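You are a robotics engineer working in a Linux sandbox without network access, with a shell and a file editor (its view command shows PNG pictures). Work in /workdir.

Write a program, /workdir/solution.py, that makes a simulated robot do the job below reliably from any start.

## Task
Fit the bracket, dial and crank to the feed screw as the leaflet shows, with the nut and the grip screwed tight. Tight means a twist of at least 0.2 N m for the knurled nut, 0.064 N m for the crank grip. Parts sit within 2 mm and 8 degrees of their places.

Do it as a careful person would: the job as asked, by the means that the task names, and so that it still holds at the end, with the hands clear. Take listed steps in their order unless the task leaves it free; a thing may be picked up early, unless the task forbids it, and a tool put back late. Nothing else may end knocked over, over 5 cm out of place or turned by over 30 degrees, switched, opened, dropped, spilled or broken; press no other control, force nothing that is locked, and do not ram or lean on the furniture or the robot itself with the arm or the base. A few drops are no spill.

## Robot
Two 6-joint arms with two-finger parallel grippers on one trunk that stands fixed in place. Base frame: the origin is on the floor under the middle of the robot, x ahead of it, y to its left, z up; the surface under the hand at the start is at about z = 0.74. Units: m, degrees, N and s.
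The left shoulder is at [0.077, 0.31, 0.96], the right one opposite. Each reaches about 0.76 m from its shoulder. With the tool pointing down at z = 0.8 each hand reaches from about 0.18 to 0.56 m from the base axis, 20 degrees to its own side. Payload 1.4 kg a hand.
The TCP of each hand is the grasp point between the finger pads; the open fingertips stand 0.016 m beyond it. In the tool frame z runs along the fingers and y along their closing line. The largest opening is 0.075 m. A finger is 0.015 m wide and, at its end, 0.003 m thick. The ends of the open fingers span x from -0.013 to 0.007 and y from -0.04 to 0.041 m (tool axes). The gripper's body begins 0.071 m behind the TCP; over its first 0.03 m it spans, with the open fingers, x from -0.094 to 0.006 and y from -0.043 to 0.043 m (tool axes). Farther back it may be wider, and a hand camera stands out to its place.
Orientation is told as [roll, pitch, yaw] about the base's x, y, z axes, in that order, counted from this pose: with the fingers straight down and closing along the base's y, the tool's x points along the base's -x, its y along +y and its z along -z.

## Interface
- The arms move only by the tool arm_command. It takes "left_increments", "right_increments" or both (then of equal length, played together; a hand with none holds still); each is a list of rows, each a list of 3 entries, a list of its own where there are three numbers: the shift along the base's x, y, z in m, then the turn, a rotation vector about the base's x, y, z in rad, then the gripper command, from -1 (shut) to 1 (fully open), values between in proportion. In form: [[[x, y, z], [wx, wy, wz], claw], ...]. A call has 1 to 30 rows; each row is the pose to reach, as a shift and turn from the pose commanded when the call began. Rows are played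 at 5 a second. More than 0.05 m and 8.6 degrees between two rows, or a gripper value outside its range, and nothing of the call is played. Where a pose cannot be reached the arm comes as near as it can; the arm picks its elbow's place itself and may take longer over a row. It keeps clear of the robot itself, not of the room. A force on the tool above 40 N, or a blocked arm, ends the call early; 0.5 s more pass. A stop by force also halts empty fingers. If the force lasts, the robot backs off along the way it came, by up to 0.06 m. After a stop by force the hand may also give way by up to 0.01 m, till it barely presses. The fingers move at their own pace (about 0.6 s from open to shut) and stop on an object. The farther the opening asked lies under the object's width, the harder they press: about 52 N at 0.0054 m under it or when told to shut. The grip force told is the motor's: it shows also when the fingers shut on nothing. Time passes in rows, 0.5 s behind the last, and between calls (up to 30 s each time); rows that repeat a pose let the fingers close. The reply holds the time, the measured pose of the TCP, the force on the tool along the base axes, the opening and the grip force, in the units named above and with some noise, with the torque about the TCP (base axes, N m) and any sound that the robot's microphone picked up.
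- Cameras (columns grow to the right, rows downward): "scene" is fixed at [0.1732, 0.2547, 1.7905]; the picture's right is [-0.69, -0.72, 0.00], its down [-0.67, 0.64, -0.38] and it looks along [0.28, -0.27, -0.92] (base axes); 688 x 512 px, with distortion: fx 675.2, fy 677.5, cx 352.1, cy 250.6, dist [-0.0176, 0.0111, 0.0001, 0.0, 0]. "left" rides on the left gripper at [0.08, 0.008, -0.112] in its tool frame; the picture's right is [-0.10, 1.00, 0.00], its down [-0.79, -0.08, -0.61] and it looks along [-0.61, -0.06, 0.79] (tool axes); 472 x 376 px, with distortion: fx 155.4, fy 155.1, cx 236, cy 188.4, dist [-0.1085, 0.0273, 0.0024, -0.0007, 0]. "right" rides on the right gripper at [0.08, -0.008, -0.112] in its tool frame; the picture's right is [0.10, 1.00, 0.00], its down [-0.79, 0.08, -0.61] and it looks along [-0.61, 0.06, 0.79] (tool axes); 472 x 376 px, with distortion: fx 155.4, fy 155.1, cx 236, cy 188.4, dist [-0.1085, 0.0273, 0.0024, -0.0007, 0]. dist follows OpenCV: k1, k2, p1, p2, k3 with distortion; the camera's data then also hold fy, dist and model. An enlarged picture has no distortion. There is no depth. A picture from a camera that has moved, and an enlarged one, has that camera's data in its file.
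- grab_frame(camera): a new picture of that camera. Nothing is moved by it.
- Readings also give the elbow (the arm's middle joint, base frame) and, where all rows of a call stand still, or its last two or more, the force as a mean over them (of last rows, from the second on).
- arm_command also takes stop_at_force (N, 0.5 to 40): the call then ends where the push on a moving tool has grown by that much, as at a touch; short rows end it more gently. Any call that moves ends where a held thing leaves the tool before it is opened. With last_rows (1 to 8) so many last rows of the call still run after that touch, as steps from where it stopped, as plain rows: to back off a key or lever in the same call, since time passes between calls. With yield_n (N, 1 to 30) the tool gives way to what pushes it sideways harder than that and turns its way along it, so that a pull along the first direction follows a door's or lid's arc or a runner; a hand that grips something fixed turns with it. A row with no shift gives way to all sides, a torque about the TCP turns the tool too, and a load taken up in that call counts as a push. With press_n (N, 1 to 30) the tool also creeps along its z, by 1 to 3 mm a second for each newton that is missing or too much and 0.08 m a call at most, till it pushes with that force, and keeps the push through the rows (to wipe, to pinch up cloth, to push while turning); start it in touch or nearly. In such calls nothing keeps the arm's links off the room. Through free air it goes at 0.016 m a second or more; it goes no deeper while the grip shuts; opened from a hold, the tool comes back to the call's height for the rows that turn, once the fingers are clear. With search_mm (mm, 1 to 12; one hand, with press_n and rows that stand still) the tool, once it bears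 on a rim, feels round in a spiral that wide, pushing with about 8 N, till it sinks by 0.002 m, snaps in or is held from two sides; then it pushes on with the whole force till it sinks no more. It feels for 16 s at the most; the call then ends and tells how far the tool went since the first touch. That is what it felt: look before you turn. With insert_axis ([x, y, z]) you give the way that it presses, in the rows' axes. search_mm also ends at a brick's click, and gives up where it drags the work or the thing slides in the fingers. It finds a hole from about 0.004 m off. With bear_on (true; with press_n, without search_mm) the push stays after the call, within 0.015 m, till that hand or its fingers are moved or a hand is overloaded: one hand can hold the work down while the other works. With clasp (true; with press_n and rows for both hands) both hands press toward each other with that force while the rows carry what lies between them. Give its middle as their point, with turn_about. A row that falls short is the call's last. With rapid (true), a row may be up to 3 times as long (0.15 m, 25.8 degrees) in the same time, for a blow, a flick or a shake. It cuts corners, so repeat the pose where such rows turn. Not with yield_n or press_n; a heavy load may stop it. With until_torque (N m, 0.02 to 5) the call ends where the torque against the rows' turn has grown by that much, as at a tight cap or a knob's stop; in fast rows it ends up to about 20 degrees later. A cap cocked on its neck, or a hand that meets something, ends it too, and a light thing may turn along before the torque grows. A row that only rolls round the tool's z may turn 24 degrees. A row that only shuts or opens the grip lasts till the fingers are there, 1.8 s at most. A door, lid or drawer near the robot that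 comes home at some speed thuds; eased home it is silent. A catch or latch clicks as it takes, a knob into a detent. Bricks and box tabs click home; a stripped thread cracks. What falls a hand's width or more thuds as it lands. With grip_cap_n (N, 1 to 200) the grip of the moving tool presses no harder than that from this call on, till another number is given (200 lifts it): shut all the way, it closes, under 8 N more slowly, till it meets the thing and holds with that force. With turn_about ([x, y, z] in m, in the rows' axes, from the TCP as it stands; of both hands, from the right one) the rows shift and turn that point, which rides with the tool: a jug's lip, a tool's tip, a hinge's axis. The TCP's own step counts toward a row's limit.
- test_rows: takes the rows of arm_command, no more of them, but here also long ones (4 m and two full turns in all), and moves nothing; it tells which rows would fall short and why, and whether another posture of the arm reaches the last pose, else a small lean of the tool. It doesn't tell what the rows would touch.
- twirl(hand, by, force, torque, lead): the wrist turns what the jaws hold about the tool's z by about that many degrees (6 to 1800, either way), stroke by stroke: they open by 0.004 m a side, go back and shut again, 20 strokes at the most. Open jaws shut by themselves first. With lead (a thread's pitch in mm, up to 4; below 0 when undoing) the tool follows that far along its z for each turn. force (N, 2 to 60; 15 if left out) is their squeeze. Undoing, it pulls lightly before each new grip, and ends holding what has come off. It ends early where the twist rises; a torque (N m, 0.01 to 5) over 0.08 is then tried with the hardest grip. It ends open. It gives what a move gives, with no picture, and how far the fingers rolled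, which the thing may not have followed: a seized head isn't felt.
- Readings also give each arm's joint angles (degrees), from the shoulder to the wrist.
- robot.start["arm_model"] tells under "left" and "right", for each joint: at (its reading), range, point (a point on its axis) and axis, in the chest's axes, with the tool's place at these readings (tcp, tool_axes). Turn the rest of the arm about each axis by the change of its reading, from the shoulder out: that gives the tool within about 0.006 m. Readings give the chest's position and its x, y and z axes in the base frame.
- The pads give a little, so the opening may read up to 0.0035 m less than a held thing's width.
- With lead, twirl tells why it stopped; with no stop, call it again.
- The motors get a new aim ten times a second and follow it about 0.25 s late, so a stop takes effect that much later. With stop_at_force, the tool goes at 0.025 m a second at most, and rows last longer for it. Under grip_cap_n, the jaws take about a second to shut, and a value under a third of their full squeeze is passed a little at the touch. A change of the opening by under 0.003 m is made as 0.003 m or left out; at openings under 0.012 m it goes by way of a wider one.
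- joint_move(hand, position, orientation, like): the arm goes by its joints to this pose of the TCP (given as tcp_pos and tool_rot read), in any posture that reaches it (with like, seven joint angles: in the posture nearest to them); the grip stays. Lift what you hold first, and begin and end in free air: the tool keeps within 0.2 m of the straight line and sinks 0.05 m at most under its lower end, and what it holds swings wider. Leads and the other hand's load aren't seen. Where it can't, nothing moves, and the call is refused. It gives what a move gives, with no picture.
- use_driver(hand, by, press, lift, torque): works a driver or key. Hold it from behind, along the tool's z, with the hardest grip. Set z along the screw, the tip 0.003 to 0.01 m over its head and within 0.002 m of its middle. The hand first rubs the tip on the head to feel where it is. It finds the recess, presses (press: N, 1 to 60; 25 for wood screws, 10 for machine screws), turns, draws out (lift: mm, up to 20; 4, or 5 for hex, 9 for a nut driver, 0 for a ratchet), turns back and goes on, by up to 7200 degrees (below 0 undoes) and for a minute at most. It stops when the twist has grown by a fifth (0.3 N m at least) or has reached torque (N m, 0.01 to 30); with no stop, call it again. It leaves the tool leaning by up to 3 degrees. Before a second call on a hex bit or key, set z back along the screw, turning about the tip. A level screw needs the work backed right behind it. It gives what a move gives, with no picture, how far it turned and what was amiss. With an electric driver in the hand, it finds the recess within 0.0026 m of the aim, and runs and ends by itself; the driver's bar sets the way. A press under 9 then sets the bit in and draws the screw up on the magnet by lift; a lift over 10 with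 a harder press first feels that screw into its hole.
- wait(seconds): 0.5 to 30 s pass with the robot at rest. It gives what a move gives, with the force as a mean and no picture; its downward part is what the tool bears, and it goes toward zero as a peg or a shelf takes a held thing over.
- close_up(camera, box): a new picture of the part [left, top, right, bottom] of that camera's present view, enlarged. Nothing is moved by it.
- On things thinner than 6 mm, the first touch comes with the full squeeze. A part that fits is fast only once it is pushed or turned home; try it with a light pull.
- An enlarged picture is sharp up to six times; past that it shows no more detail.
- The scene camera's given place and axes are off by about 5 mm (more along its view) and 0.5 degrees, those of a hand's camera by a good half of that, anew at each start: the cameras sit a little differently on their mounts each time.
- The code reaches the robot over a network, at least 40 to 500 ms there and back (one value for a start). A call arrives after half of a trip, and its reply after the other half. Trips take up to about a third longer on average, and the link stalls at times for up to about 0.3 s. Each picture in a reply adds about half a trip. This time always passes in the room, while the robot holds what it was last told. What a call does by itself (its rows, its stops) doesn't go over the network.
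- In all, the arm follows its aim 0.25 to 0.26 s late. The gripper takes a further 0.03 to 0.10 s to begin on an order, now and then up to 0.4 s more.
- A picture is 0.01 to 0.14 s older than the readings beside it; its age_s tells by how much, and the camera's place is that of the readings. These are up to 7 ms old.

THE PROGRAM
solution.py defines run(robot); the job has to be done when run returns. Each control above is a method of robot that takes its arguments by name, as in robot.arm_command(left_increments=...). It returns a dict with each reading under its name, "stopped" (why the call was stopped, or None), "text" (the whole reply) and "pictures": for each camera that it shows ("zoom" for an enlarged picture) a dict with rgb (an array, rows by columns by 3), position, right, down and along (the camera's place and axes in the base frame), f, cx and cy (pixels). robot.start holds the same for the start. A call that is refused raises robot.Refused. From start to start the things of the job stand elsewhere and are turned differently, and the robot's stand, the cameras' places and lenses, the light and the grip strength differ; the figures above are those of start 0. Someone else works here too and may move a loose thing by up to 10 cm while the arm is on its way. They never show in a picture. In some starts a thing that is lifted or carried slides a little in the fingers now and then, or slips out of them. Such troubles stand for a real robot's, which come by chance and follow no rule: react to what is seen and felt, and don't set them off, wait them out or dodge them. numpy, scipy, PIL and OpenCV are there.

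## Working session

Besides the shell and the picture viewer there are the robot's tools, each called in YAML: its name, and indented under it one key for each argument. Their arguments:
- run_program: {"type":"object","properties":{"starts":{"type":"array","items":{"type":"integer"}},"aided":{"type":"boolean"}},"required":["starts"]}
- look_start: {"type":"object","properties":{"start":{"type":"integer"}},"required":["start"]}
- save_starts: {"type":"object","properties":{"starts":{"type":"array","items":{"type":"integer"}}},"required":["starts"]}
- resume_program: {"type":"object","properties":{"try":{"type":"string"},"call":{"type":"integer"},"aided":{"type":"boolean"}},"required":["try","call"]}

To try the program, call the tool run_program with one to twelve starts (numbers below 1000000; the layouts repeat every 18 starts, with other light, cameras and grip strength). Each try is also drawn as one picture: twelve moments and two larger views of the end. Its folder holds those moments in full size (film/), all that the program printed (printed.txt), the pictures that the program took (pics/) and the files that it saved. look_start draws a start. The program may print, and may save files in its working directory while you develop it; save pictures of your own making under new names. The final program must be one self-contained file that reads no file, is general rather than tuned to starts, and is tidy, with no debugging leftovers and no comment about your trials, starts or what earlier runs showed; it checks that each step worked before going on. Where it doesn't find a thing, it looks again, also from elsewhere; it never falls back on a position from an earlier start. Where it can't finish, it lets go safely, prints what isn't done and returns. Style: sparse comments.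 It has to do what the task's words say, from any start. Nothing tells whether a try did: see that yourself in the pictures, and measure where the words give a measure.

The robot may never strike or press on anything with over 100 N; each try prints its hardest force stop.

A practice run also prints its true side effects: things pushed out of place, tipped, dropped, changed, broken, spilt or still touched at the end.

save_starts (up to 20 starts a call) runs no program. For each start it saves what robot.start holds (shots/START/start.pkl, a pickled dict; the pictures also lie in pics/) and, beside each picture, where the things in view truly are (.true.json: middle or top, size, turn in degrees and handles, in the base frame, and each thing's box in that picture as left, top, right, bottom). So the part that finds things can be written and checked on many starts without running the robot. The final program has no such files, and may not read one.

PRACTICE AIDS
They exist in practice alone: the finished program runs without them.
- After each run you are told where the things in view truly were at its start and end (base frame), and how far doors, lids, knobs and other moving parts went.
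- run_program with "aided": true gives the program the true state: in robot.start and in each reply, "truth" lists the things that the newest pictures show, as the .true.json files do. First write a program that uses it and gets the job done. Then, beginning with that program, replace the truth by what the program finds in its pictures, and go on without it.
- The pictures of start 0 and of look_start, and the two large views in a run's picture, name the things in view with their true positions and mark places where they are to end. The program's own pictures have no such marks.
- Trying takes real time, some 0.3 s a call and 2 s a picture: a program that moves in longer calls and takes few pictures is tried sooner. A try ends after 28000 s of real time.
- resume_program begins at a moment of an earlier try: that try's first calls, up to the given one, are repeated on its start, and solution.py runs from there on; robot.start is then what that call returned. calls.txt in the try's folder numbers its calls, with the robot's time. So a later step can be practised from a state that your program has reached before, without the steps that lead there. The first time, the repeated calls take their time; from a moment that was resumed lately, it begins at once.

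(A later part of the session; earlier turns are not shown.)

```bash
cd /workdir && ls && cat build.sh && wc -l src/*.py devnote.py && cat src/a_geom.py
```

```text
base.py
build.sh
dev.py
devnote.py
dims.py
e1.py
e10.py
e11.py
e12.py
e13.py
e14.py
e15.py
e16.py
e17.py
e18.py
e2.py
e3.py
e4.py
e5.py
e6.py
e7.py
e8.py
e9.py
err.pkl
err1.py
err2.py
fing.py
fing2.py
hand.pkl
kin.py
lib0.py
mont.py
pfit.py
pics
reach.py
runs
shots
show.sh
show_starts.py
solution.py
src
start0
survey.pkl
t1.py
t10.py
t11.py
t12.py
t13.py
t14.py
t15.py
t16.py
t17.py
t2.py
t3.py
t4.py
t5.py
t6.py
t7.py
t8.py
t9.py
cat src/[a-z]_*.py devnote.py > lib0.py
[ -n "$1" ] && cat lib0.py $1 > solution.py
true
  426 src/a_geom.py
   58 src/b_kin.py
  120 src/c_parts.py
  174 src/d_arm.py
   76 src/e_scan.py
  280 src/f_bench.py
  105 src/g_plan.py
  150 src/h_work.py
   71 devnote.py
 1460 total
from dataclasses import dataclass
from functools import cached_property, lru_cache
from itertools import product

import cv2
import numpy as np
from scipy.linalg import block_diag
from scipy.spatial import ConvexHull
from scipy.spatial.distance import cdist
from scipy.spatial.transform import Rotation

MM = 1e-3
UP = np.array([0.0, 0.0, 1.0])
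TOOL_DOWN = np.diag([-1.0, 1.0, -1.0])
STRAIGHT_ELBOW = 14


def rot(vec):
    return Rotation.from_rotvec(vec).as_matrix()


def rotvec(R):
    return Rotation.from_matrix(R).as_rotvec()


def rot_z(deg):
    return rot(UP * np.radians(deg))


def unit(v):
    return v / np.maximum(np.linalg.norm(v, axis=-1, keepdims=True), 1e-12)


def square(M):
    u, _, vt = np.linalg.svd(M)
    return u @ vt


def norm(v):
    return float(np.linalg.norm(v))


def wrap(deg, period=360.0):
    return (deg + period / 2) % period - period / 2


def frame(p=(0, 0, 0), R=None):
    T = np.eye(4)
    T[:3, 3] = p
    if R is not None:
        T[:3, :3] = R
    return T


def inv(T):
    return frame(-T[:3, :3].T @ T[:3, 3], T[:3, :3].T)


def apply(T, P):
    return np.asarray(P, float) @ T[:3, :3].T + T[:3, 3]


def nudge(T, d, pivot=None):
    """T shifted by d[:3] and turned by d[3:] about pivot, all in base axes."""
    pivot = T[:3, 3] if pivot is None else pivot
    R = rot(d[3:])
    return frame(pivot + R @ (T[:3, 3] - pivot) + d[:3], R @ T[:3, :3])


def raised(T, height):
    return frame(T[:3, 3] + UP * height, T[:3, :3])


def gap(A, B):
    """The nudge that takes B to A."""
    return np.r_[A[:3, 3] - B[:3, 3], rotvec(A[:3, :3] @ B[:3, :3].T)]


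def yaw_of(T):
    return np.degrees(np.arctan2(T[1, 0] - T[0, 1], T[0, 0] + T[1, 1]))


def bearing(v):
    return np.degrees(np.arctan2(v[1], v[0]))


def heading_of(tool):
    return wrap(bearing(tool[:3, 1]) - 90)


def tilt_of(T):
    return np.degrees(np.arccos(np.clip(T[2, 2], -1, 1)))


def hand_axes(yaw, pitch):
    """Fingers leaning `pitch` degrees from straight down toward the heading `yaw`."""
    return rot_z(yaw) @ rot([0, -np.radians(pitch), 0]) @ TOOL_DOWN


class Shape:
    """A solid as sampled edges, round outlines and convex blocks. Given in mm, kept in m."""

    def __init__(self, step=1.5):
        self.step = step
        self.edges = np.zeros((0, 4, 3))    # point, tangent and the normals of both faces
        self.sharp = np.zeros(0, bool)
        self.cones = np.zeros((0, 6))       # axis x and y, radius, height, normal's r and z
        self.blocks = []

    def _add(self, P, T, N1, N2, sharp):
        rows = np.stack(np.broadcast_arrays(P * MM, T, N1, N2), 1)
        self.edges = np.concatenate([self.edges, rows])
        self.sharp = np.r_[self.sharp, np.full(len(rows), sharp)]

    def line(self, a, b, n1, n2, sharp=True):
        a, b = np.array(a, float), np.array(b, float)
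        n = max(1, round(norm(b - a) / self.step))
        s = (np.arange(n)[:, None] + 0.5) / n
        self._add(a + s * (b - a), unit(b - a), np.array(n1, float), np.array(n2, float), sharp)
        return self

    def block(self, points):
        points = np.asarray(points, float) * MM
        planes = np.unique(ConvexHull(points).equations.round(7), axis=0)
        mid = (points.max(0) + points.min(0)) / 2
        self.blocks.append((planes, mid, np.linalg.norm(points - mid, axis=1).max()))
        return self

    def lathe(self, profile, at=(0, 0), hidden=(), solid=True):
        """profile: (r, z) going out along the bottom, up the outside and in along the top."""
        prof = np.array(profile, float)
        d = unit(np.diff(prof, axis=0))
        normals = np.c_[d[:, 1], -d[:, 0]]
        for i in range(1, len(prof) - 1):
            r, z = prof[i]
            if i in hidden:
                continue
            n = max(12, round(2 * np.pi * r / self.step))
            a = (np.arange(n) + 0.5) * 2 * np.pi / n
            out = np.c_[np.cos(a), np.sin(a), 0 * a]
            n1, n2 = (out * m[0] + UP * m[1] for m in normals[i - 1:i + 1])
            self._add(out * r + [*at, z], np.cross(UP, out), n1, n2, normals[i - 1] @ normals[i] < 0.9)
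        ring = np.arange(16) * np.pi / 8
        for a, b, m in zip(prof[:-1], prof[1:], normals):
            if m[0] > 0.5:
                n = max(1, round(norm(b - a) / self.step))
                rz = a + (np.arange(n)[:, None] + 0.5) / n * (b - a)
                rows = np.c_[np.tile(at, (n, 1)) * MM, rz * MM, np.tile(m, (n, 1))]
                self.cones = np.concatenate([self.cones, rows])
                if solid and b[1] - a[1] > 1.2:
                    self.block([(at[0] + r * np.cos(t), at[1] + r * np.sin(t), z) for r, z in (a, b) for t in ring])
        return self

    def prism(self, outline, z0, z1, hole=False, foot=True):
        """outline: counter-clockwise. A hole gives its upper rim alone."""
        pts = np.array(outline, float)
        d = unit(np.roll(pts, -1, 0) - pts)
        side = np.c_[d[:, 1], -d[:, 0], np.zeros(len(d))] * (-1 if hole else 1)
        for i, (a, b) in enumerate(zip(pts, np.roll(pts, -1, 0))):
            self.line([*a, z1], [*b, z1], side[i], UP)
            if not hole:
                self.line([*a, z0], [*a, z1], side[i - 1], side[i], side[i - 1] @ side[i] < 0.5)
                if foot:
                    self.line([*a, z0], [*b, z0], side[i], -UP)
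        return self if hole else self.block([(*p, z) for p in pts for z in (z0, z1)])

    def box(self, x0, x1, y0, y1, z0, z1, **kw):
        return self.prism([(x0, y0), (x1, y0), (x1, y1), (x0, y1)], z0, z1, **kw)

    def contour(self, eye):
        """Points and tangents of the edges that face the eye, and which of them are outline."""
        P, T, N1, N2 = self.edges.transpose(1, 0, 2)
        f1, f2 = (((eye - P) * N).sum(1) > 0 for N in (N1, N2))
        keep = (f1 != f2) | (f1 & self.sharp)
        P, T, rim = [P[keep]], [T[keep]], [(f1 != f2)[keep]]
        x, y, r, z, nr, nz = self.cones.T
        c = (nr * r + nz * (z - eye[2])) / (nr * np.hypot(eye[0] - x, eye[1] - y) + 1e-9)
        ok = np.abs(c) < 1
        for s in (1, -1):
            a = np.arctan2(eye[1] - y, eye[0] - x) + s * np.arccos(np.clip(c, -1, 1))
            P.append(np.c_[x + r * np.cos(a), y + r * np.sin(a), z][ok])
            T.append(np.c_[-nz * np.cos(a), -nz * np.sin(a), nr][ok])
            rim.append(np.ones(ok.sum(), bool))
        return np.concatenate(P), np.concatenate(T), np.concatenate(rim)

    def hides(self, eye, P, slack=0.25 * MM):
        """Which points lie behind this solid, seen from the eye."""
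        out = np.zeros(len(P), bool)
        ray = P - eye
        way = unit(ray)
        for planes, mid, radius in self.blocks:
            near = np.flatnonzero(~out & (np.linalg.norm(np.cross(way, mid - eye), axis=1) < radius))
            if not len(near):
                continue
            start = planes[:, :3] @ eye + planes[:, 3] + slack
            rate = ray[near] @ planes[:, :3].T
            t = -start / np.where(np.abs(rate) < 1e-12, 1e-12, rate)
            enter = np.where(rate < 0, t, 0).max(1)
            leave = np.where(rate >= 0, t, 1).min(1)
            out[near] = enter < np.minimum(leave, 1)
        return out


def edge_field(img, blur):
    """Edge direction as a doubled angle; its length saturates with the contrast."""
    img = np.sqrt(img + 20) * 22
    gx, gy = (cv2.Sobel(img, cv2.CV_32F, *d) / 8 for d in ((1, 0), (0, 1)))
    xx, yy, xy = (gx * gx).sum(2), (gy * gy).sum(2), (gx * gy).sum(2)
    return cv2.GaussianBlur(np.dstack([xx - yy, 2 * xy]) / (xx + yy + 50)[..., None], (0, 0), blur)


def stencil(uv, n):
    """Edge points drawn for matching against an edge field, and the pixel of its corner."""
    corner = np.floor(uv.min(0)).astype(int)
    x, y = (uv - corner).astype(int).T
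    out = np.zeros((y.max() + 1, x.max() + 1, 2), np.float32)
    np.add.at(out, (y, x), np.c_[n[:, 0] ** 2 - n[:, 1] ** 2, 2 * n[:, 0] * n[:, 1]] / len(uv))
    return out, corner


def correlate(field, mask, corner, low, high):
    """The match of a stencil for all shifts from low to high (x, y)."""
    (x0, y0), (x1, y1) = corner + low, corner + high + mask.shape[1::-1]
    crop = cv2.warpAffine(field, np.float32([[1, 0, -x0], [0, 1, -y0]]), (int(x1 - x0), int(y1 - y0)),
                          flags=cv2.INTER_NEAREST)
    return cv2.matchTemplate(crop, mask, cv2.TM_CCORR)


class View:
    """A picture with the pose T (right, down, along) of its camera."""

    def __init__(self, pic):
        self.rgb = np.asarray(pic["rgb"])
        self.img = cv2.GaussianBlur(self.rgb.astype(np.float32), (0, 0), 0.8)
        self.read = frame(pic["position"], square(np.c_[pic["right"], pic["down"], pic["along"]]))
        self.T = self.read.copy()
        self.f = np.array([pic["f"], pic.get("fy", pic["f"])])
        self.c = np.array([pic["cx"], pic["cy"]])
        self.dist = np.array(pic.get("dist", np.zeros(5)), float)
        self.size = np.array(self.rgb.shape[1::-1])
        self.covers = []

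    @cached_property
    def field(self):
        return edge_field(self.img, 1.2)

    @property
    def eye(self):
        return self.T[:3, 3]

    def project(self, P):
        C = (np.asarray(P, float) - self.eye) @ self.T[:3, :3]
        depth = np.maximum(C[..., 2], 1e-3)
        x, y = C[..., 0] / depth, C[..., 1] / depth
        k1, k2, p1, p2, k3 = self.dist
        r2 = x * x + y * y
        g = 1 + r2 * (k1 + r2 * (k2 + r2 * k3))
        xy = np.stack([x * g + 2 * p1 * x * y + p2 * (r2 + 2 * x * x),
                       y * g + p1 * (r2 + 2 * y * y) + 2 * p2 * x * y], -1)
        return np.clip(xy * self.f + self.c, -1e5, 1e5)

    def inside(self, uv, margin=3):
        return ((uv > margin) & (uv < self.size - 1 - margin)).all(-1)

    def sample(self, uv):
        uv = np.asarray(uv, np.float32) - 0.5
        flat = uv.reshape(-1, 2)
        pad = -len(flat) % 512
        grid = np.r_[flat, np.zeros((pad, 2), np.float32)].reshape(-1, 512, 2)
        got = cv2.remap(self.img, grid, None, cv2.INTER_LINEAR, borderMode=cv2.BORDER_REPLICATE)
        return got.reshape(-1, 3)[:len(flat)].reshape(*uv.shape[:-1], 3)

    def clear(self, P, bodies=()):
        """Which points are in the picture and hidden neither by the bodies nor by the hands."""
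        ok = self.inside(self.project(P))
        for shape, T in [*bodies, *self.covers]:
            back = inv(T)
            idx = np.flatnonzero(ok)
            ok[idx] = ~shape.hides(apply(back, self.eye), apply(back, P[idx]))
        return ok

    def contour(self, shape, T, bodies=()):
        P, tangent, rim = shape.contour(apply(inv(T), self.eye))
        P, tangent = apply(T, P), tangent @ T[:3, :3].T
        ok = self.clear(P, [(shape, T), *(b for b in bodies if b[0] is not shape or b[1] is not T)])
        return P[ok], tangent[ok], rim[ok]

    def normals(self, P, tangent):
        uv = self.project(P)
        t = unit(self.project(P + tangent * 1e-4) - uv)
        return uv, np.c_[-t[:, 1], t[:, 0]]

    def slopes(self, uv, n, reach, along=1.0):
        """Edge strength at whole steps from -reach to reach along the normals."""
        steps = np.arange(-reach - 1, reach + 2)[None, :, None]
        t = np.c_[n[:, 1], -n[:, 0]][:, None] * along
        line = uv[:, None] + steps * n[:, None]
        prof = (self.sample(line - t) + self.sample(line) + self.sample(line + t)) / 3
        level = np.sqrt((prof[:, 2:] + prof[:, :-2]).mean(2) / 256 + 0.1)
        return np.linalg.norm(prof[:, 2:] - prof[:, :-2], axis=2) / (2 * level)

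    def offsets(self, uv, n, sigma, along=1.0):
        """Distance along each normal to the likeliest edge, and how far to trust it."""
        reach = int(np.ceil(2.5 * sigma.max())) + 1
        g = self.slopes(uv, n, reach, along)
        steps = np.arange(-reach + 1, reach)
        a, b, c = g[:, :-2], g[:, 1:-1], g[:, 2:]
        place = steps + 0.5 * (a - c) / np.minimum(a - 2 * b + c, -1e-6)
        worth = np.where((b >= a) & (b > c), b * b / (b * b + 64) * np.exp(-0.5 * (place / sigma[:, None]) ** 2), 0)
        best = worth.argmax(1)
        rows = np.arange(len(uv))
        top = worth[rows, best]
        strength = b[rows, best]
        trust = np.where(top > 0, strength ** 2 / (strength ** 2 + 64), 0) * top / (worth.sum(1) + 1e-9)
        return np.where(top > 0, place[rows, best], 0), trust

    def jacobian(self, P, n, pivot):
        """Pixels along n for each unit of a nudge of the points about pivot."""
        uv = self.project(P)
        G = np.stack([((self.project(P + e) - uv) * n).sum(1) / 1e-5 for e in np.eye(3) * 1e-5], 1)
        return np.c_[G, np.cross(P - pivot, G)]


def fit(views, bodies, pivot, spread, others=(), rounds=8, search=None, floor=1.0, worth=np.inf):
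    """The rigid move that lays the bodies' edges on those of the pictures.

    spread: how far it may be off (shift in m, turn in rad, or a covariance); search: how far to look;
    worth: how many independent points a picture counts for at most.
    Returns the move, its covariance and the share of the contour that found an edge."""
    def cov(s):
        return np.array(s) if np.ndim(s) == 2 else np.diag(np.square(s) + 1e-14)
    stiff, wide = np.linalg.inv(cov(spread)), cov(spread if search is None else search)
    d, H, support = np.zeros(6), stiff, 0.0
    for k in range(rounds):
        move = nudge(np.eye(4), d, pivot)
        placed = [(shape, move @ T) for shape, T in bodies]
        if k % 3 == 0:
            seen = [[np.concatenate(a) for a in zip(*(v.contour(*b, [*placed, *others]) for b in placed))]
                    for v in views]
            since = inv(move)
        shrink = max(0.0, 1 - k / max(rounds - 3, 1)) ** 2
        rows = []
        for v, (P, tangent, _) in zip(views, seen):
            if len(P) < 3:
                continue
            P, tangent = apply(move @ since, P), tangent @ (move @ since)[:3, :3].T
            uv, n = v.normals(P, tangent)
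            J = v.jacobian(P, n, pivot + d[:3])
            sigma = np.minimum(np.sqrt(((J @ wide) * J).sum(1)) * shrink + floor, 25)
            rows.append((J, *v.offsets(uv, n, sigma), sigma, np.full(len(P), min(1, worth / len(P)))))
        if not rows:
            break
        J, off, trust, sigma, share = (np.concatenate(a) for a in zip(*rows))
        step = np.zeros(6)
        for scale in (1.0, 0.7, 0.5, 0.5):
            w = share * trust / (1 + ((off - J @ step) / (sigma * scale)) ** 2) ** 2 / sigma ** 2
            H = (J.T * w) @ J + stiff
            step = np.linalg.solve(H, (J.T * w) @ off - stiff @ d)
        support = float(np.mean((np.abs(off - J @ step) < floor) & (trust > 0.15)))
        d = np.r_[d[:3] + step[:3], rotvec(rot(step[3:]) @ rot(d[3:]))]
    return nudge(np.eye(4), d, pivot), np.linalg.inv(H), support


def locate(views, shape, guesses, reach, spread, others=(), hinge=None, least=0.3):
    """Finds a shape up to `reach` from the best of the guesses. Returns its pose and support.

    hinge: a turn, as a rotation vector, that it may have made beyond the spread;
    least: the share of its contour that has to be in sight for full support."""
    best = -np.inf, guesses[0]
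    for guess in guesses:
        rows, shifts, total = [], [], 0.0
        for v in views:
            P, tangent, _ = v.contour(shape, guess, others)
            if len(P) < 12:
                continue
            mid = P.mean(0)
            r = int(min(reach * v.f[0] / norm(mid - v.eye), 150)) + 1
            score = correlate(v.field, *stencil(*v.normals(P, tangent)), -r, r)
            far = np.square(np.arange(-r, r + 1) / r)
            score *= 1 - 0.15 * (far[:, None] + far)
            total += score.max()
            shifts += list(np.array(np.unravel_index(score.argmax(), score.shape))[::-1] - r)
            rows += list(v.jacobian(np.array([mid, mid]), np.eye(2), mid)[:, :3])
        if rows and total > best[0]:
            A = np.array(rows) * spread[:3]
            shift = np.linalg.solve(A.T @ A + np.eye(3), A.T @ shifts) * spread[:3]
            best = total, nudge(guess, np.r_[shift, 0, 0, 0])
    T = best[1]
    search = np.minimum(spread, [0.5 * MM] * 3 + [0.15] * 3)
    cov = np.diag(np.square(spread) + 1e-14)
    if hinge is not None:
        cov[3:, 3:] += np.outer(hinge, hinge)
        search[3:] = np.maximum(search[3:], np.minimum(np.abs(hinge), 0.15))
    move, _, support = fit(views, [(shape, T)], T[:3, 3], cov, others, 9, search, 1.3, 40)
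    T = move @ T
    shown = max(len(v.contour(shape, T, others)[0]) / len(shape.contour(apply(inv(T), v.eye))[0]) for v in views)
    return T, support * min(1, shown / least)


def seek(view, bodies, pivot, cov, others=(), count=3):
    """A random search for moves, within cov, that bring the bodies near the picture's edges."""
    P, tangent, _ = (np.concatenate(a) for a in zip(*(view.contour(*b, [*bodies, *others]) for b in bodies)))
    if len(P) < 20:
        return
    every = len(P) // 250 + 1
    P, tangent = P[::every], tangent[::every]
    uv, n = view.normals(P, tangent)
    J = np.stack([view.jacobian(P, np.tile(e, (len(P), 1)), pivot) for e in np.eye(2)], 1) @ np.linalg.cholesky(cov)
    wanted = np.c_[n[:, 0] ** 2 - n[:, 1] ** 2, 2 * n[:, 0] * n[:, 1]]
    size = np.sqrt(np.median((J ** 2).sum((1, 2))))
    fields = [cv2.GaussianBlur(view.field, (0, 0), size * k + 0.3) for k in (0.15, 0.08, 0.03)]
    rng = np.random.default_rng(0)

    def score(samples, field):
        x, y = np.clip(uv[..., None] + J @ samples.T, 0, view.size[:, None] - 1).astype(int).transpose(1, 0, 2)
        return np.einsum("psk,pk->s", field[y, x], wanted) * np.exp(-0.01 * (samples ** 2).sum(1))

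    first = rng.normal(size=(4000, 6)) * 1.2
    merit = score(first, fields[0])
    for _ in range(count):
        best = first[merit.argmax()]
        merit[np.linalg.norm(np.einsum("pik,sk->spi", J[::10], first - best), axis=2).mean(1) < 0.5 * size] = -np.inf
        for field, spread in zip([fields[0], fields[1], fields[1], fields[2]], (0.5, 0.35, 0.2, 0.1)):
            near = best + rng.normal(size=(300, 6)) * spread
            best = near[np.argsort(score(near, field))[-5:]].mean(0)
        yield nudge(np.eye(4), np.linalg.cholesky(cov) @ best, pivot)
```

```bash
cd /workdir && cat src/b_kin.py src/c_parts.py src/d_arm.py
```

```text
class Chain:
    """An arm's joints: turret, shoulder, elbow, wrist pitch, wrist yaw and roll."""

    JOINTS = [0, 1, 3, 4, 5, 6]

    def __init__(self, start, side):
        model = start["arm_model"][side]
        chest = frame(start["chest position"], square(np.transpose(start["chest axes"])))
        self.at = np.radians(model["at"])[self.JOINTS]
        self.low, self.high = np.radians(model["range"])[self.JOINTS].T
        self.points = apply(chest, model["point"])[self.JOINTS]
        self.axes = unit(np.array(model["axis"])[self.JOINTS] @ chest[:3, :3].T)
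        self.tool = chest @ frame(model["tcp"], square(np.transpose(model["tool_axes"])))
        self.root = self.points[0]

    def forward(self, q):
        """Tool poses, Jacobians and the joints' places for rows of joint angles."""
        R, t = np.tile(np.eye(3), (len(q), 1, 1)), np.zeros((len(q), 3))
        points, axes = [], []
        for point, axis, angle in zip(self.points, self.axes, (q - self.at).T):
            points.append(R @ point + t)
            axes.append(R @ axis)
            R = R @ rot(angle[:, None] * axis)
            t = points[-1] - R @ point
        T = np.tile(np.eye(4), (len(q), 1, 1))
        T[:, :3, :3], T[:, :3, 3] = R @ self.tool[:3, :3], R @ self.tool[:3, 3] + t
        points, axes = np.stack(points, 1), np.stack(axes, 1)
        J = np.concatenate([np.cross(axes, T[:, None, :3, 3] - points), axes], 2)
        return T, J.transpose(0, 2, 1), points

    def solve(self, poses):
        """Joint angles for the poses, and how many degrees each stays inside the joints' ranges."""
        poses = np.reshape(poses, (-1, 4, 4))
        q = np.tile(self.at, (len(poses), 1))
        for _ in range(14):
            T, J, _ = self.forward(q)
            miss = np.c_[poses[:, :3, 3] - T[:, :3, 3], rotvec(poses[:, :3, :3] @ T[:, :3, :3].transpose(0, 2, 1))]
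            size = np.linalg.norm(miss * [1, 1, 1, 0.2, 0.2, 0.2], axis=1)
            if size.max() < 1e-6:
                break
            Jt = J.transpose(0, 2, 1)
            step = (Jt @ np.linalg.solve(J @ Jt + 1e-6 * np.eye(6), miss[..., None]))[..., 0]
            q = np.clip(q + step / np.maximum(1, np.abs(step).max(1) / 0.6)[:, None], self.low, self.high)
        room = np.minimum(q - self.low, self.high - q)
        bend = np.maximum(q[:, 2] - np.radians(STRAIGHT_ELBOW), 0)
        room[:, 2] = np.minimum(room[:, 2], 4.5 * (1 - np.cos(bend / 2)))
        return q, np.where(size < 1e-4, np.degrees(room.min(1)), -10 - size / MM)

    def balls(self, q, opening):
        """Balls (x, y, z, radius) that fill hand and forearm, for rows of joint angles."""
        T, _, joints = self.forward(q)
        hand = hand_balls(opening)
        elbow, wrist, knuckle = joints[:, 2:3], joints[:, 3:4], joints[:, 4:5]
        P = np.concatenate([hand[:, :3] @ T[:, :3, :3].transpose(0, 2, 1) + T[:, None, :3, 3], knuckle,
                            elbow + (wrist - elbow) * np.linspace(0, 1, 6)[:, None]], 1)
        return np.dstack([P, np.tile(np.r_[hand[:, 3], [0.045] * 7], (len(q), 1))])


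def hull_of(*circles):
    a = np.arange(40) * np.pi / 20
    points = np.concatenate([np.c_[x + r * np.cos(a), r * np.sin(a)] for x, r in circles])
    return points[ConvexHull(points).vertices]


def washer(radius, height, bore, edge):
    return Shape().lathe([(bore, 0), (radius - edge, 0), (radius, edge), (radius, height - edge),
                          (radius - edge, height), (bore, height), (bore, 0)])


def bracket():
    s = Shape(2).lathe([(0, 8), (22, 8), (22, 19.3), (21.3, 20), (13.7, 20), (13.7, 16)], solid=False)
    s.lathe([(14.7, 16), (6.35, 16), (6.35, 0)]).prism(hull_of((0, 23), (30.2, 8.9), (-30.2, 8.9)), 0, 8)
    for x in (30.2, -30.2):
        s.lathe([(4.4, 8), (3.4, 8), (3.4, 0)], at=(x, 0))
    return s.block([(*p, z) for p in hull_of((0, 22)) for z in (8, 16)])


def crank():
    s = Shape().prism(hull_of((-13.4, 12.3), (44, 9.05)), 0, 12).box(-4.6, 4.6, -4.6, 4.6, 0, 12, hole=True)
    return s.lathe([(4.5, 12), (3.5, 12), (3.5, 0)], at=(THROW / MM, 0))


def board():
    s = Shape(6).box(-175, 105, -360, 360, -15, 0, foot=False)
    s.step = 2
    for sy in (1, -1):
        s.box(-26.4, 26.4, *sorted((sy * 22.4, sy * 32.4)), 0, 22)
        for sx in (1, -1):
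            s.box(*sorted((sx * 16.4, sx * 26.4)), *sorted((sy * 6, sy * 22.4)), 0, 22)
    return s


def screw():
    s = Shape(2).box(-16, 16, -22, 22, 0, 26)
    s.step = 1
    s.lathe([(0, 26), (7.8, 26), (7.8, 86), (13, 86), (13, 92), (6, 92), (6, 149.6), (4.2, 150.6)])
    s.box(-4.15, 4.15, -4.15, 4.15, 150.6, 163).step = 0.6
    return s.lathe([(0, 163), (3.8, 163), (3.8, 178.3), (3.05, 181), (0, 181)])


@lru_cache(None)
def hand(opening):
    """What a hand hides, for an opening in mm."""
    s = Shape()
    for side in (1, -1):
        s.block([(x, side * (opening / 2 + y), z) for x, y, z in
                 [(8, -1, 16.5), (-6, -1, 16.5), (8, 3.5, 16.5), (-6, 3.5, 16.5),
                  (8, -1, -34), (-55, -1, -34), (8, 18, -34), (-55, 10, -34)]])
        s.block([(x, side * (opening / 2 + y), z) for x, y, z in
                 [(8, -1, -34), (-55, -1, -34), (8, 18, -34), (-55, 10, -34)]
                 + [(x, y, z) for x in (9, -96) for y in (-1, 28) for z in (-46, -62)]])
    s.block([(x, y, z) for x in (10, -97) for y in (-50, 50) for z in (-55, -88)])
    return s.block([(x, y, z) for x in (-13, -80) for y in (-34, 34) for z in (-88, -240)])


@lru_cache(None)
def fingertips(opening):
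    """The fingers' outline as their own camera sees it."""
    s = Shape(1)
    for side in (1, -1):
        points = [(x, side * (opening / 2 + y), z) for x, y, z in
                  [(7, 13.45, -28), (7, 6.94, -12.41), (7, 2.29, 13.5), (7, 1.79, 14.4), (7, 1.15, 14.4), (5, 0, 16),
                   (-4.77, 0, 16), (-15.19, 0, 5), (-25.29, 0, -10), (-32.07, 0, -25)]]
            s.line(a, b, UP, -UP)
    return s


@lru_cache(None)
def hand_balls(opening):
    """Balls (x, y, z, radius with some room) that fill a hand."""
    balls = [(-45, 0, z, 38) for z in (-100, -130, -165, -200)] + [(87, 0, -119, 21)]
    balls += [(x, 0, -118, 10) for x in (0, 20, 40, 60)]
    balls += [(x, y, -71, 18) for x in (-4, -30, -56, -82) for y in (-34, -11, 11, 34)]
    for side in (1, -1):
        balls += [(x, side * (opening / 2 + y), z, r) for x, y, z, r in
                  [(4.5, 2, 13.5, 2.5), (-3, 2, 13, 3), (3, 3, 4, 5), (-9, 2, 4, 5), (1, 5, -8, 8), (-17, 3, -8, 8),
                   (0, 8, -23, 10), (-28, 4, -23, 10), (-2, 15, -44, 14), (-40, 14, -44, 14), (-78, 14, -52, 16)]]
    return np.array(balls) * MM


@dataclass(frozen=True, eq=False)
class Kind:
    """A sort of part. Lengths in mm, from the middle of its foot."""
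    name: str
    shape: Shape
    height: float
    width: float            # between the fingers
    hold: float             # how high the fingers' lowest corner goes
    bulk: tuple             # upright cylinders that hold it: x, radius, top
    face: tuple             # inner and outer radius of its top
    colour: tuple           # red and blue over green, and brightness: logs, against the board's
    period: float = 0       # the turn after which it looks the same; 0 where it is round


THROW = 44.3 * MM
BOARD, SCREW = board(), screw()
RACE = Kind("thrust race", washer(13, 9, 6.6, 0.5), 9, 26, 1.5, ((0, 13, 9),), (7, 12), (-0.08, 0.26, -0.07))
BRACKET = Kind("bracket", bracket(), 20, 44, 10, ((0, 23, 20), (27, 13, 8), (-27, 13, 8)), (15, 21), (-0.1, 0.13, 0.14), 180)
HUB = Kind("hub", Shape().lathe([(6.35, 0), (19, 0), (19, 3.1), (18.2, 3.9), (11, 3.9), (11, 25), (10, 26), (6.35, 26),
                                 (6.35, 0)]), 26, 22, 9, ((0, 19, 4), (0, 11, 26)), (7, 10), (0.08, -0.28, -0.45))
DIAL = Kind("dial", washer(25.1, 18, 11.6, 1), 18, 50.4, 4, ((0, 25.2, 18),), (13, 24), (-0.08, 0.26, -0.07))
FIBRE = Kind("fibre washer", washer(17.1, 4, 11.5, 0.65), 4, 34.2, -2.2, ((0, 17, 4),), (12, 16.5), (0.48, 0.05, -0.52))
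CRANK = Kind("crank", crank(), 12, 22.5, 2, ((-13, 12.3, 12), (6, 12, 12), (25, 11, 12), (44, 9, 12)), (6, 11),
             (-0.06, 0.26, -0.11), 360)
WASHER = Kind("black washer", washer(11, 4, 4.3, 0.7), 4, 22, -2.2, ((0, 11, 4),), (5, 10), (-0.04, 0.17, -0.9))
NUT = Kind("nut", Shape(1.2).lathe([(4.2, 0), (6.9, 0), (7.2, 0.3), (7.2, 3), (12, 3), (13.1, 4.1), (13.1, 13.9), (12, 15),
                                    (4.7, 15), (4.7, 0)], hidden=(2,)), 15, 26, 4, ((0, 13.2, 15),), (5.5, 12), (0.08, -0.33, -0.33))
GRIP = Kind("grip", Shape(1).lathe([(0, 1.5), (2.1, 1.5), (2.7, 2.5), (2.7, 10.7), (6, 10.7), (6, 15), (7.6, 21.3), (8.5, 36),
                                    (8.9, 48.6), (7.3, 54), (5.4, 56.5), (0, 58)], hidden=(2, 6, 7, 8, 9)),
            58, 17.6, 30, ((0, 9, 58),), (0, 7), (-0.02, 0.11, -1.03))
KINDS = [RACE, BRACKET, HUB, DIAL, FIBRE, CRANK, WASHER, NUT, GRIP]
STEPS = [(RACE, 92), (BRACKET, 101), (RACE, 117), (HUB, 126), (DIAL, 130), (FIBRE, 148), (CRANK, 152), (WASHER, 164),
         (NUT, 168), (GRIP, 154)]
BOARD_TOP = 0.755
FINGER_CORNER = np.array([6.3, 0, 15.4]) * MM


class Trouble(Exception):
    pass


class Arm:
    """One arm. Poses are true ones: what the camera shows of the readings' error is learnt and taken out."""

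    def __init__(self, robot, side):
        self.robot, self.side = robot, side
        self.sign = 1 if side == "left" else -1
        self.chain = Chain(robot.start, side)
        self.fixes, self.weights = [], None
        self.claw = 1.0
        self.held = None
        self.take(robot.start)
        self.goal = self.read
        self.lens = View(robot.start["pictures"][side])
        self.camera = self.mount = inv(self.read) @ self.lens.read

    def take(self, reply):
        def get(key):
            return reply[f"{self.side}_{key}"]
        self.read = frame(get("tcp_pos"), Rotation.from_euler("xyz", get("tool_rot"), degrees=True).as_matrix() @ TOOL_DOWN)
        self.q = np.radians(get("joint angles"))[Chain.JOINTS]
        self.width = get("grip_width")
        self.force, self.moment = np.array(get("force")), np.array(get("moment"))
        return reply

    def _causes(self, q):
        """How each source of error (joint zeros, sag, play, mounting) moves the tool, per standard deviation."""
        T, J, _ = self.chain.forward(q)
        R, eye = T[:, :3, :3], np.tile(np.eye(3), (len(q), 1, 1))
        weight = -(J[:, 2] + np.cross(J[:, 3:], (R @ [-0.02, 0, -0.11])[..., None], axis=1)[:, 2])
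        lever = np.cross(eye, (T[:, :3, 3] - self.chain.root)[:, None]).transpose(0, 2, 1)
        return np.concatenate([J * np.radians([0.3, 0.3, 0.5, 2.5, 1.5, 2.0]),
                               J * (weight * np.radians([0, 0.5, 1.5, 4, 3, 0]))[:, None],
                               J[..., 4:] * (np.tanh(weight[:, 4:] / 0.01) * np.radians([0.2, 0.8]))[:, None],
                               np.concatenate([eye * 0.008, eye * 0], 1),
                               np.concatenate([R * 0.002, R * 0], 1),
                               np.concatenate([lever, eye], 1) * np.radians(0.5)], 2)

    def _kernel(self, qa, ta, qb, tb):
        K = np.einsum("aik,bjk->aibj", self._causes(qa), self._causes(qb))
        near = np.exp(-0.5 * (((qa[:, None] - qb) / 0.5) ** 2).sum(2))
        recent = np.exp(-np.abs(ta[:, None] - tb) / 3)
        K += np.einsum("ab,ij->aibj", near * (1 + recent), np.diag([0.6 * MM] * 3 + [0.003] * 3) ** 2)
        return K.reshape(6 * len(qa), 6 * len(qb))

    def learn(self, true, cov):
        self.fixes = [*self.fixes[-45:], (self.q, gap(true, self.read), cov)]
        self._weigh()

    def _weigh(self):
        q, errors, covs = (np.array(a) for a in zip(*self.fixes))
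        age = np.arange(len(q))[::-1]
        self.weights = q, age, np.linalg.inv(self._kernel(q, age, q, age) + block_diag(*covs)), errors.ravel()

    def remount(self, mount):
        """Takes on a better place of the camera on the hand, and what follows from it for the earlier fixes."""
        change, self.mount = self.mount @ inv(mount), mount
        tools = self.chain.forward(np.array([f[0] for f in self.fixes]))[0]
        self.fixes = [(q, error + gap(T @ change, T), cov) for (q, error, cov), T in zip(self.fixes, tools)]
        self._weigh()

    def error(self, q):
        if not self.fixes:
            return np.zeros((len(q), 6))
        known, age, inverse, errors = self.weights
        return (self._kernel(q, np.zeros(len(q)), known, age) @ (inverse @ errors)).reshape(-1, 6)

    def doubt(self):
        """Covariance of the present pose."""
        q, now = self.q[None], np.array([-1])
        cov = self._kernel(q, now, q, now)
        if self.fixes:
            K = self._kernel(q, now, *self.weights[:2])
            cov = cov - K @ self.weights[2] @ K.T
        return cov

    @property
    def pose(self):
        return nudge(self.read, self.error(self.q[None])[0])

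    def readings(self, poses):
        """What the arm has to read to be truly at these poses."""
        reads = poses
        for _ in range(2):
            reads = [nudge(T, -d) for T, d in zip(poses, self.error(self.chain.solve(reads)[0]))]
        return reads

    def room(self, poses):
        """Degrees to spare in the joints at these poses; below 0 where they are out of reach."""
        q, room = self.chain.solve(poses)
        near = np.flatnonzero(room > -30)
        if len(near):
            room[near] = self.chain.solve([nudge(poses[i], -d) for i, d in zip(near, self.error(q[near]))])[1]
        return room

    @property
    def opening(self):
        return round(self.width / MM)

    def balls(self, poses=None):
        q = self.q[None] if poses is None else self.chain.solve(poses)[0]
        return self.chain.balls(q, self.opening)

    def play(self, reads, base=None, hold=0, first=None, **options):
        """Runs through the readings, counted from base: the last goal, or the present reading to shed an error.

        first: an opening that the fingers take before the hand moves."""
        base = self.goal if base is None else base
        reads = [*reads, *reads[-1:] * hold]
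        if first is not None:
            self.claw = float(np.clip(2 * first / 0.075 - 1, -1, 1))
            reads.insert(0, base)
        for i in range(0, len(reads), 30):
            steps = [gap(T, base) for T in reads[i:i + 30]]
            rows = [[d[:3].tolist(), d[3:].tolist(), self.claw] for d in steps]
            reply = self.take(self.robot.arm_command(**{self.side + "_increments": rows}, **options))
            stopped = reply["stopped"] or next((str(v) for k, v in reply.items() if "out of reach" in k), None)
            if stopped:
                self.goal = self.read
                return stopped
            base = self.goal = reads[i:i + 30][-1]
        return None

    def follow(self, poses, speed=0.03, turn=0.11, **options):
        """Goes through the poses, easing in and out."""
        path = [self.read, *self.readings(poses)]
        steps = [gap(b, a) for a, b in zip(path, path[1:])]
        ends = np.cumsum([max(norm(d[:3]) / speed, norm(d[3:]) / turn, 1e-6) for d in steps])
        n = int(np.ceil(ends[-1])) + (3 if ends[-1] > 1.5 else 0)
        pace = np.minimum(np.minimum(np.arange(n) + 1, n - np.arange(n)), 3)
        reads = []
        for s in np.cumsum(pace) / pace.sum() * ends[-1]:
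            i = min(np.searchsorted(ends, s), len(steps) - 1)
            begin = ends[i - 1] if i else 0
            reads.append(nudge(path[i], steps[i] * (s - begin) / (ends[i] - begin)))
        return self.play(reads, self.read, **options)

    def settle(self, T, within=0.8 * MM, tries=4):
        """Trims the friction's lag away. Returns what is left of it."""
        goal = self.readings([T])[0]
        for _ in range(tries):
            miss = gap(goal, self.read)
            if norm(miss[:3]) < within and norm(miss[3:]) < 0.012:
                break
            if norm(miss[:3]) > 0.03 or norm(miss[3:]) > 0.14:
                break
            self.play([goal], self.read, hold=2)
        return norm(gap(goal, self.read)[:3])

    def jaws(self, opening, **options):
        return self.play([self.goal], first=opening, **options)

    def picture(self, box=None):
        if box is None:
            view = View(self.robot.grab_frame(camera=self.side)["pictures"][self.side])
        else:
            view = View(self.robot.close_up(camera=self.side, box=[int(b) for b in box])["pictures"]["zoom"])
        self.read = view.read @ inv(self.camera)
        view.T = self.pose @ self.mount
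        return view

    def zoom(self, points):
        """An enlarged picture that takes in the points."""
        self.lens.T = self.pose @ self.mount
        uv = self.lens.project(points)
        size = self.lens.size
        half = size * np.clip((np.ptp(uv, axis=0) / size).max(), 1 / 6, 0.9) / 2
        mid = np.clip((uv.min(0) + uv.max(0)) / 2, half, size - half)
        return self.picture(np.r_[mid - half, mid + half].round())
```

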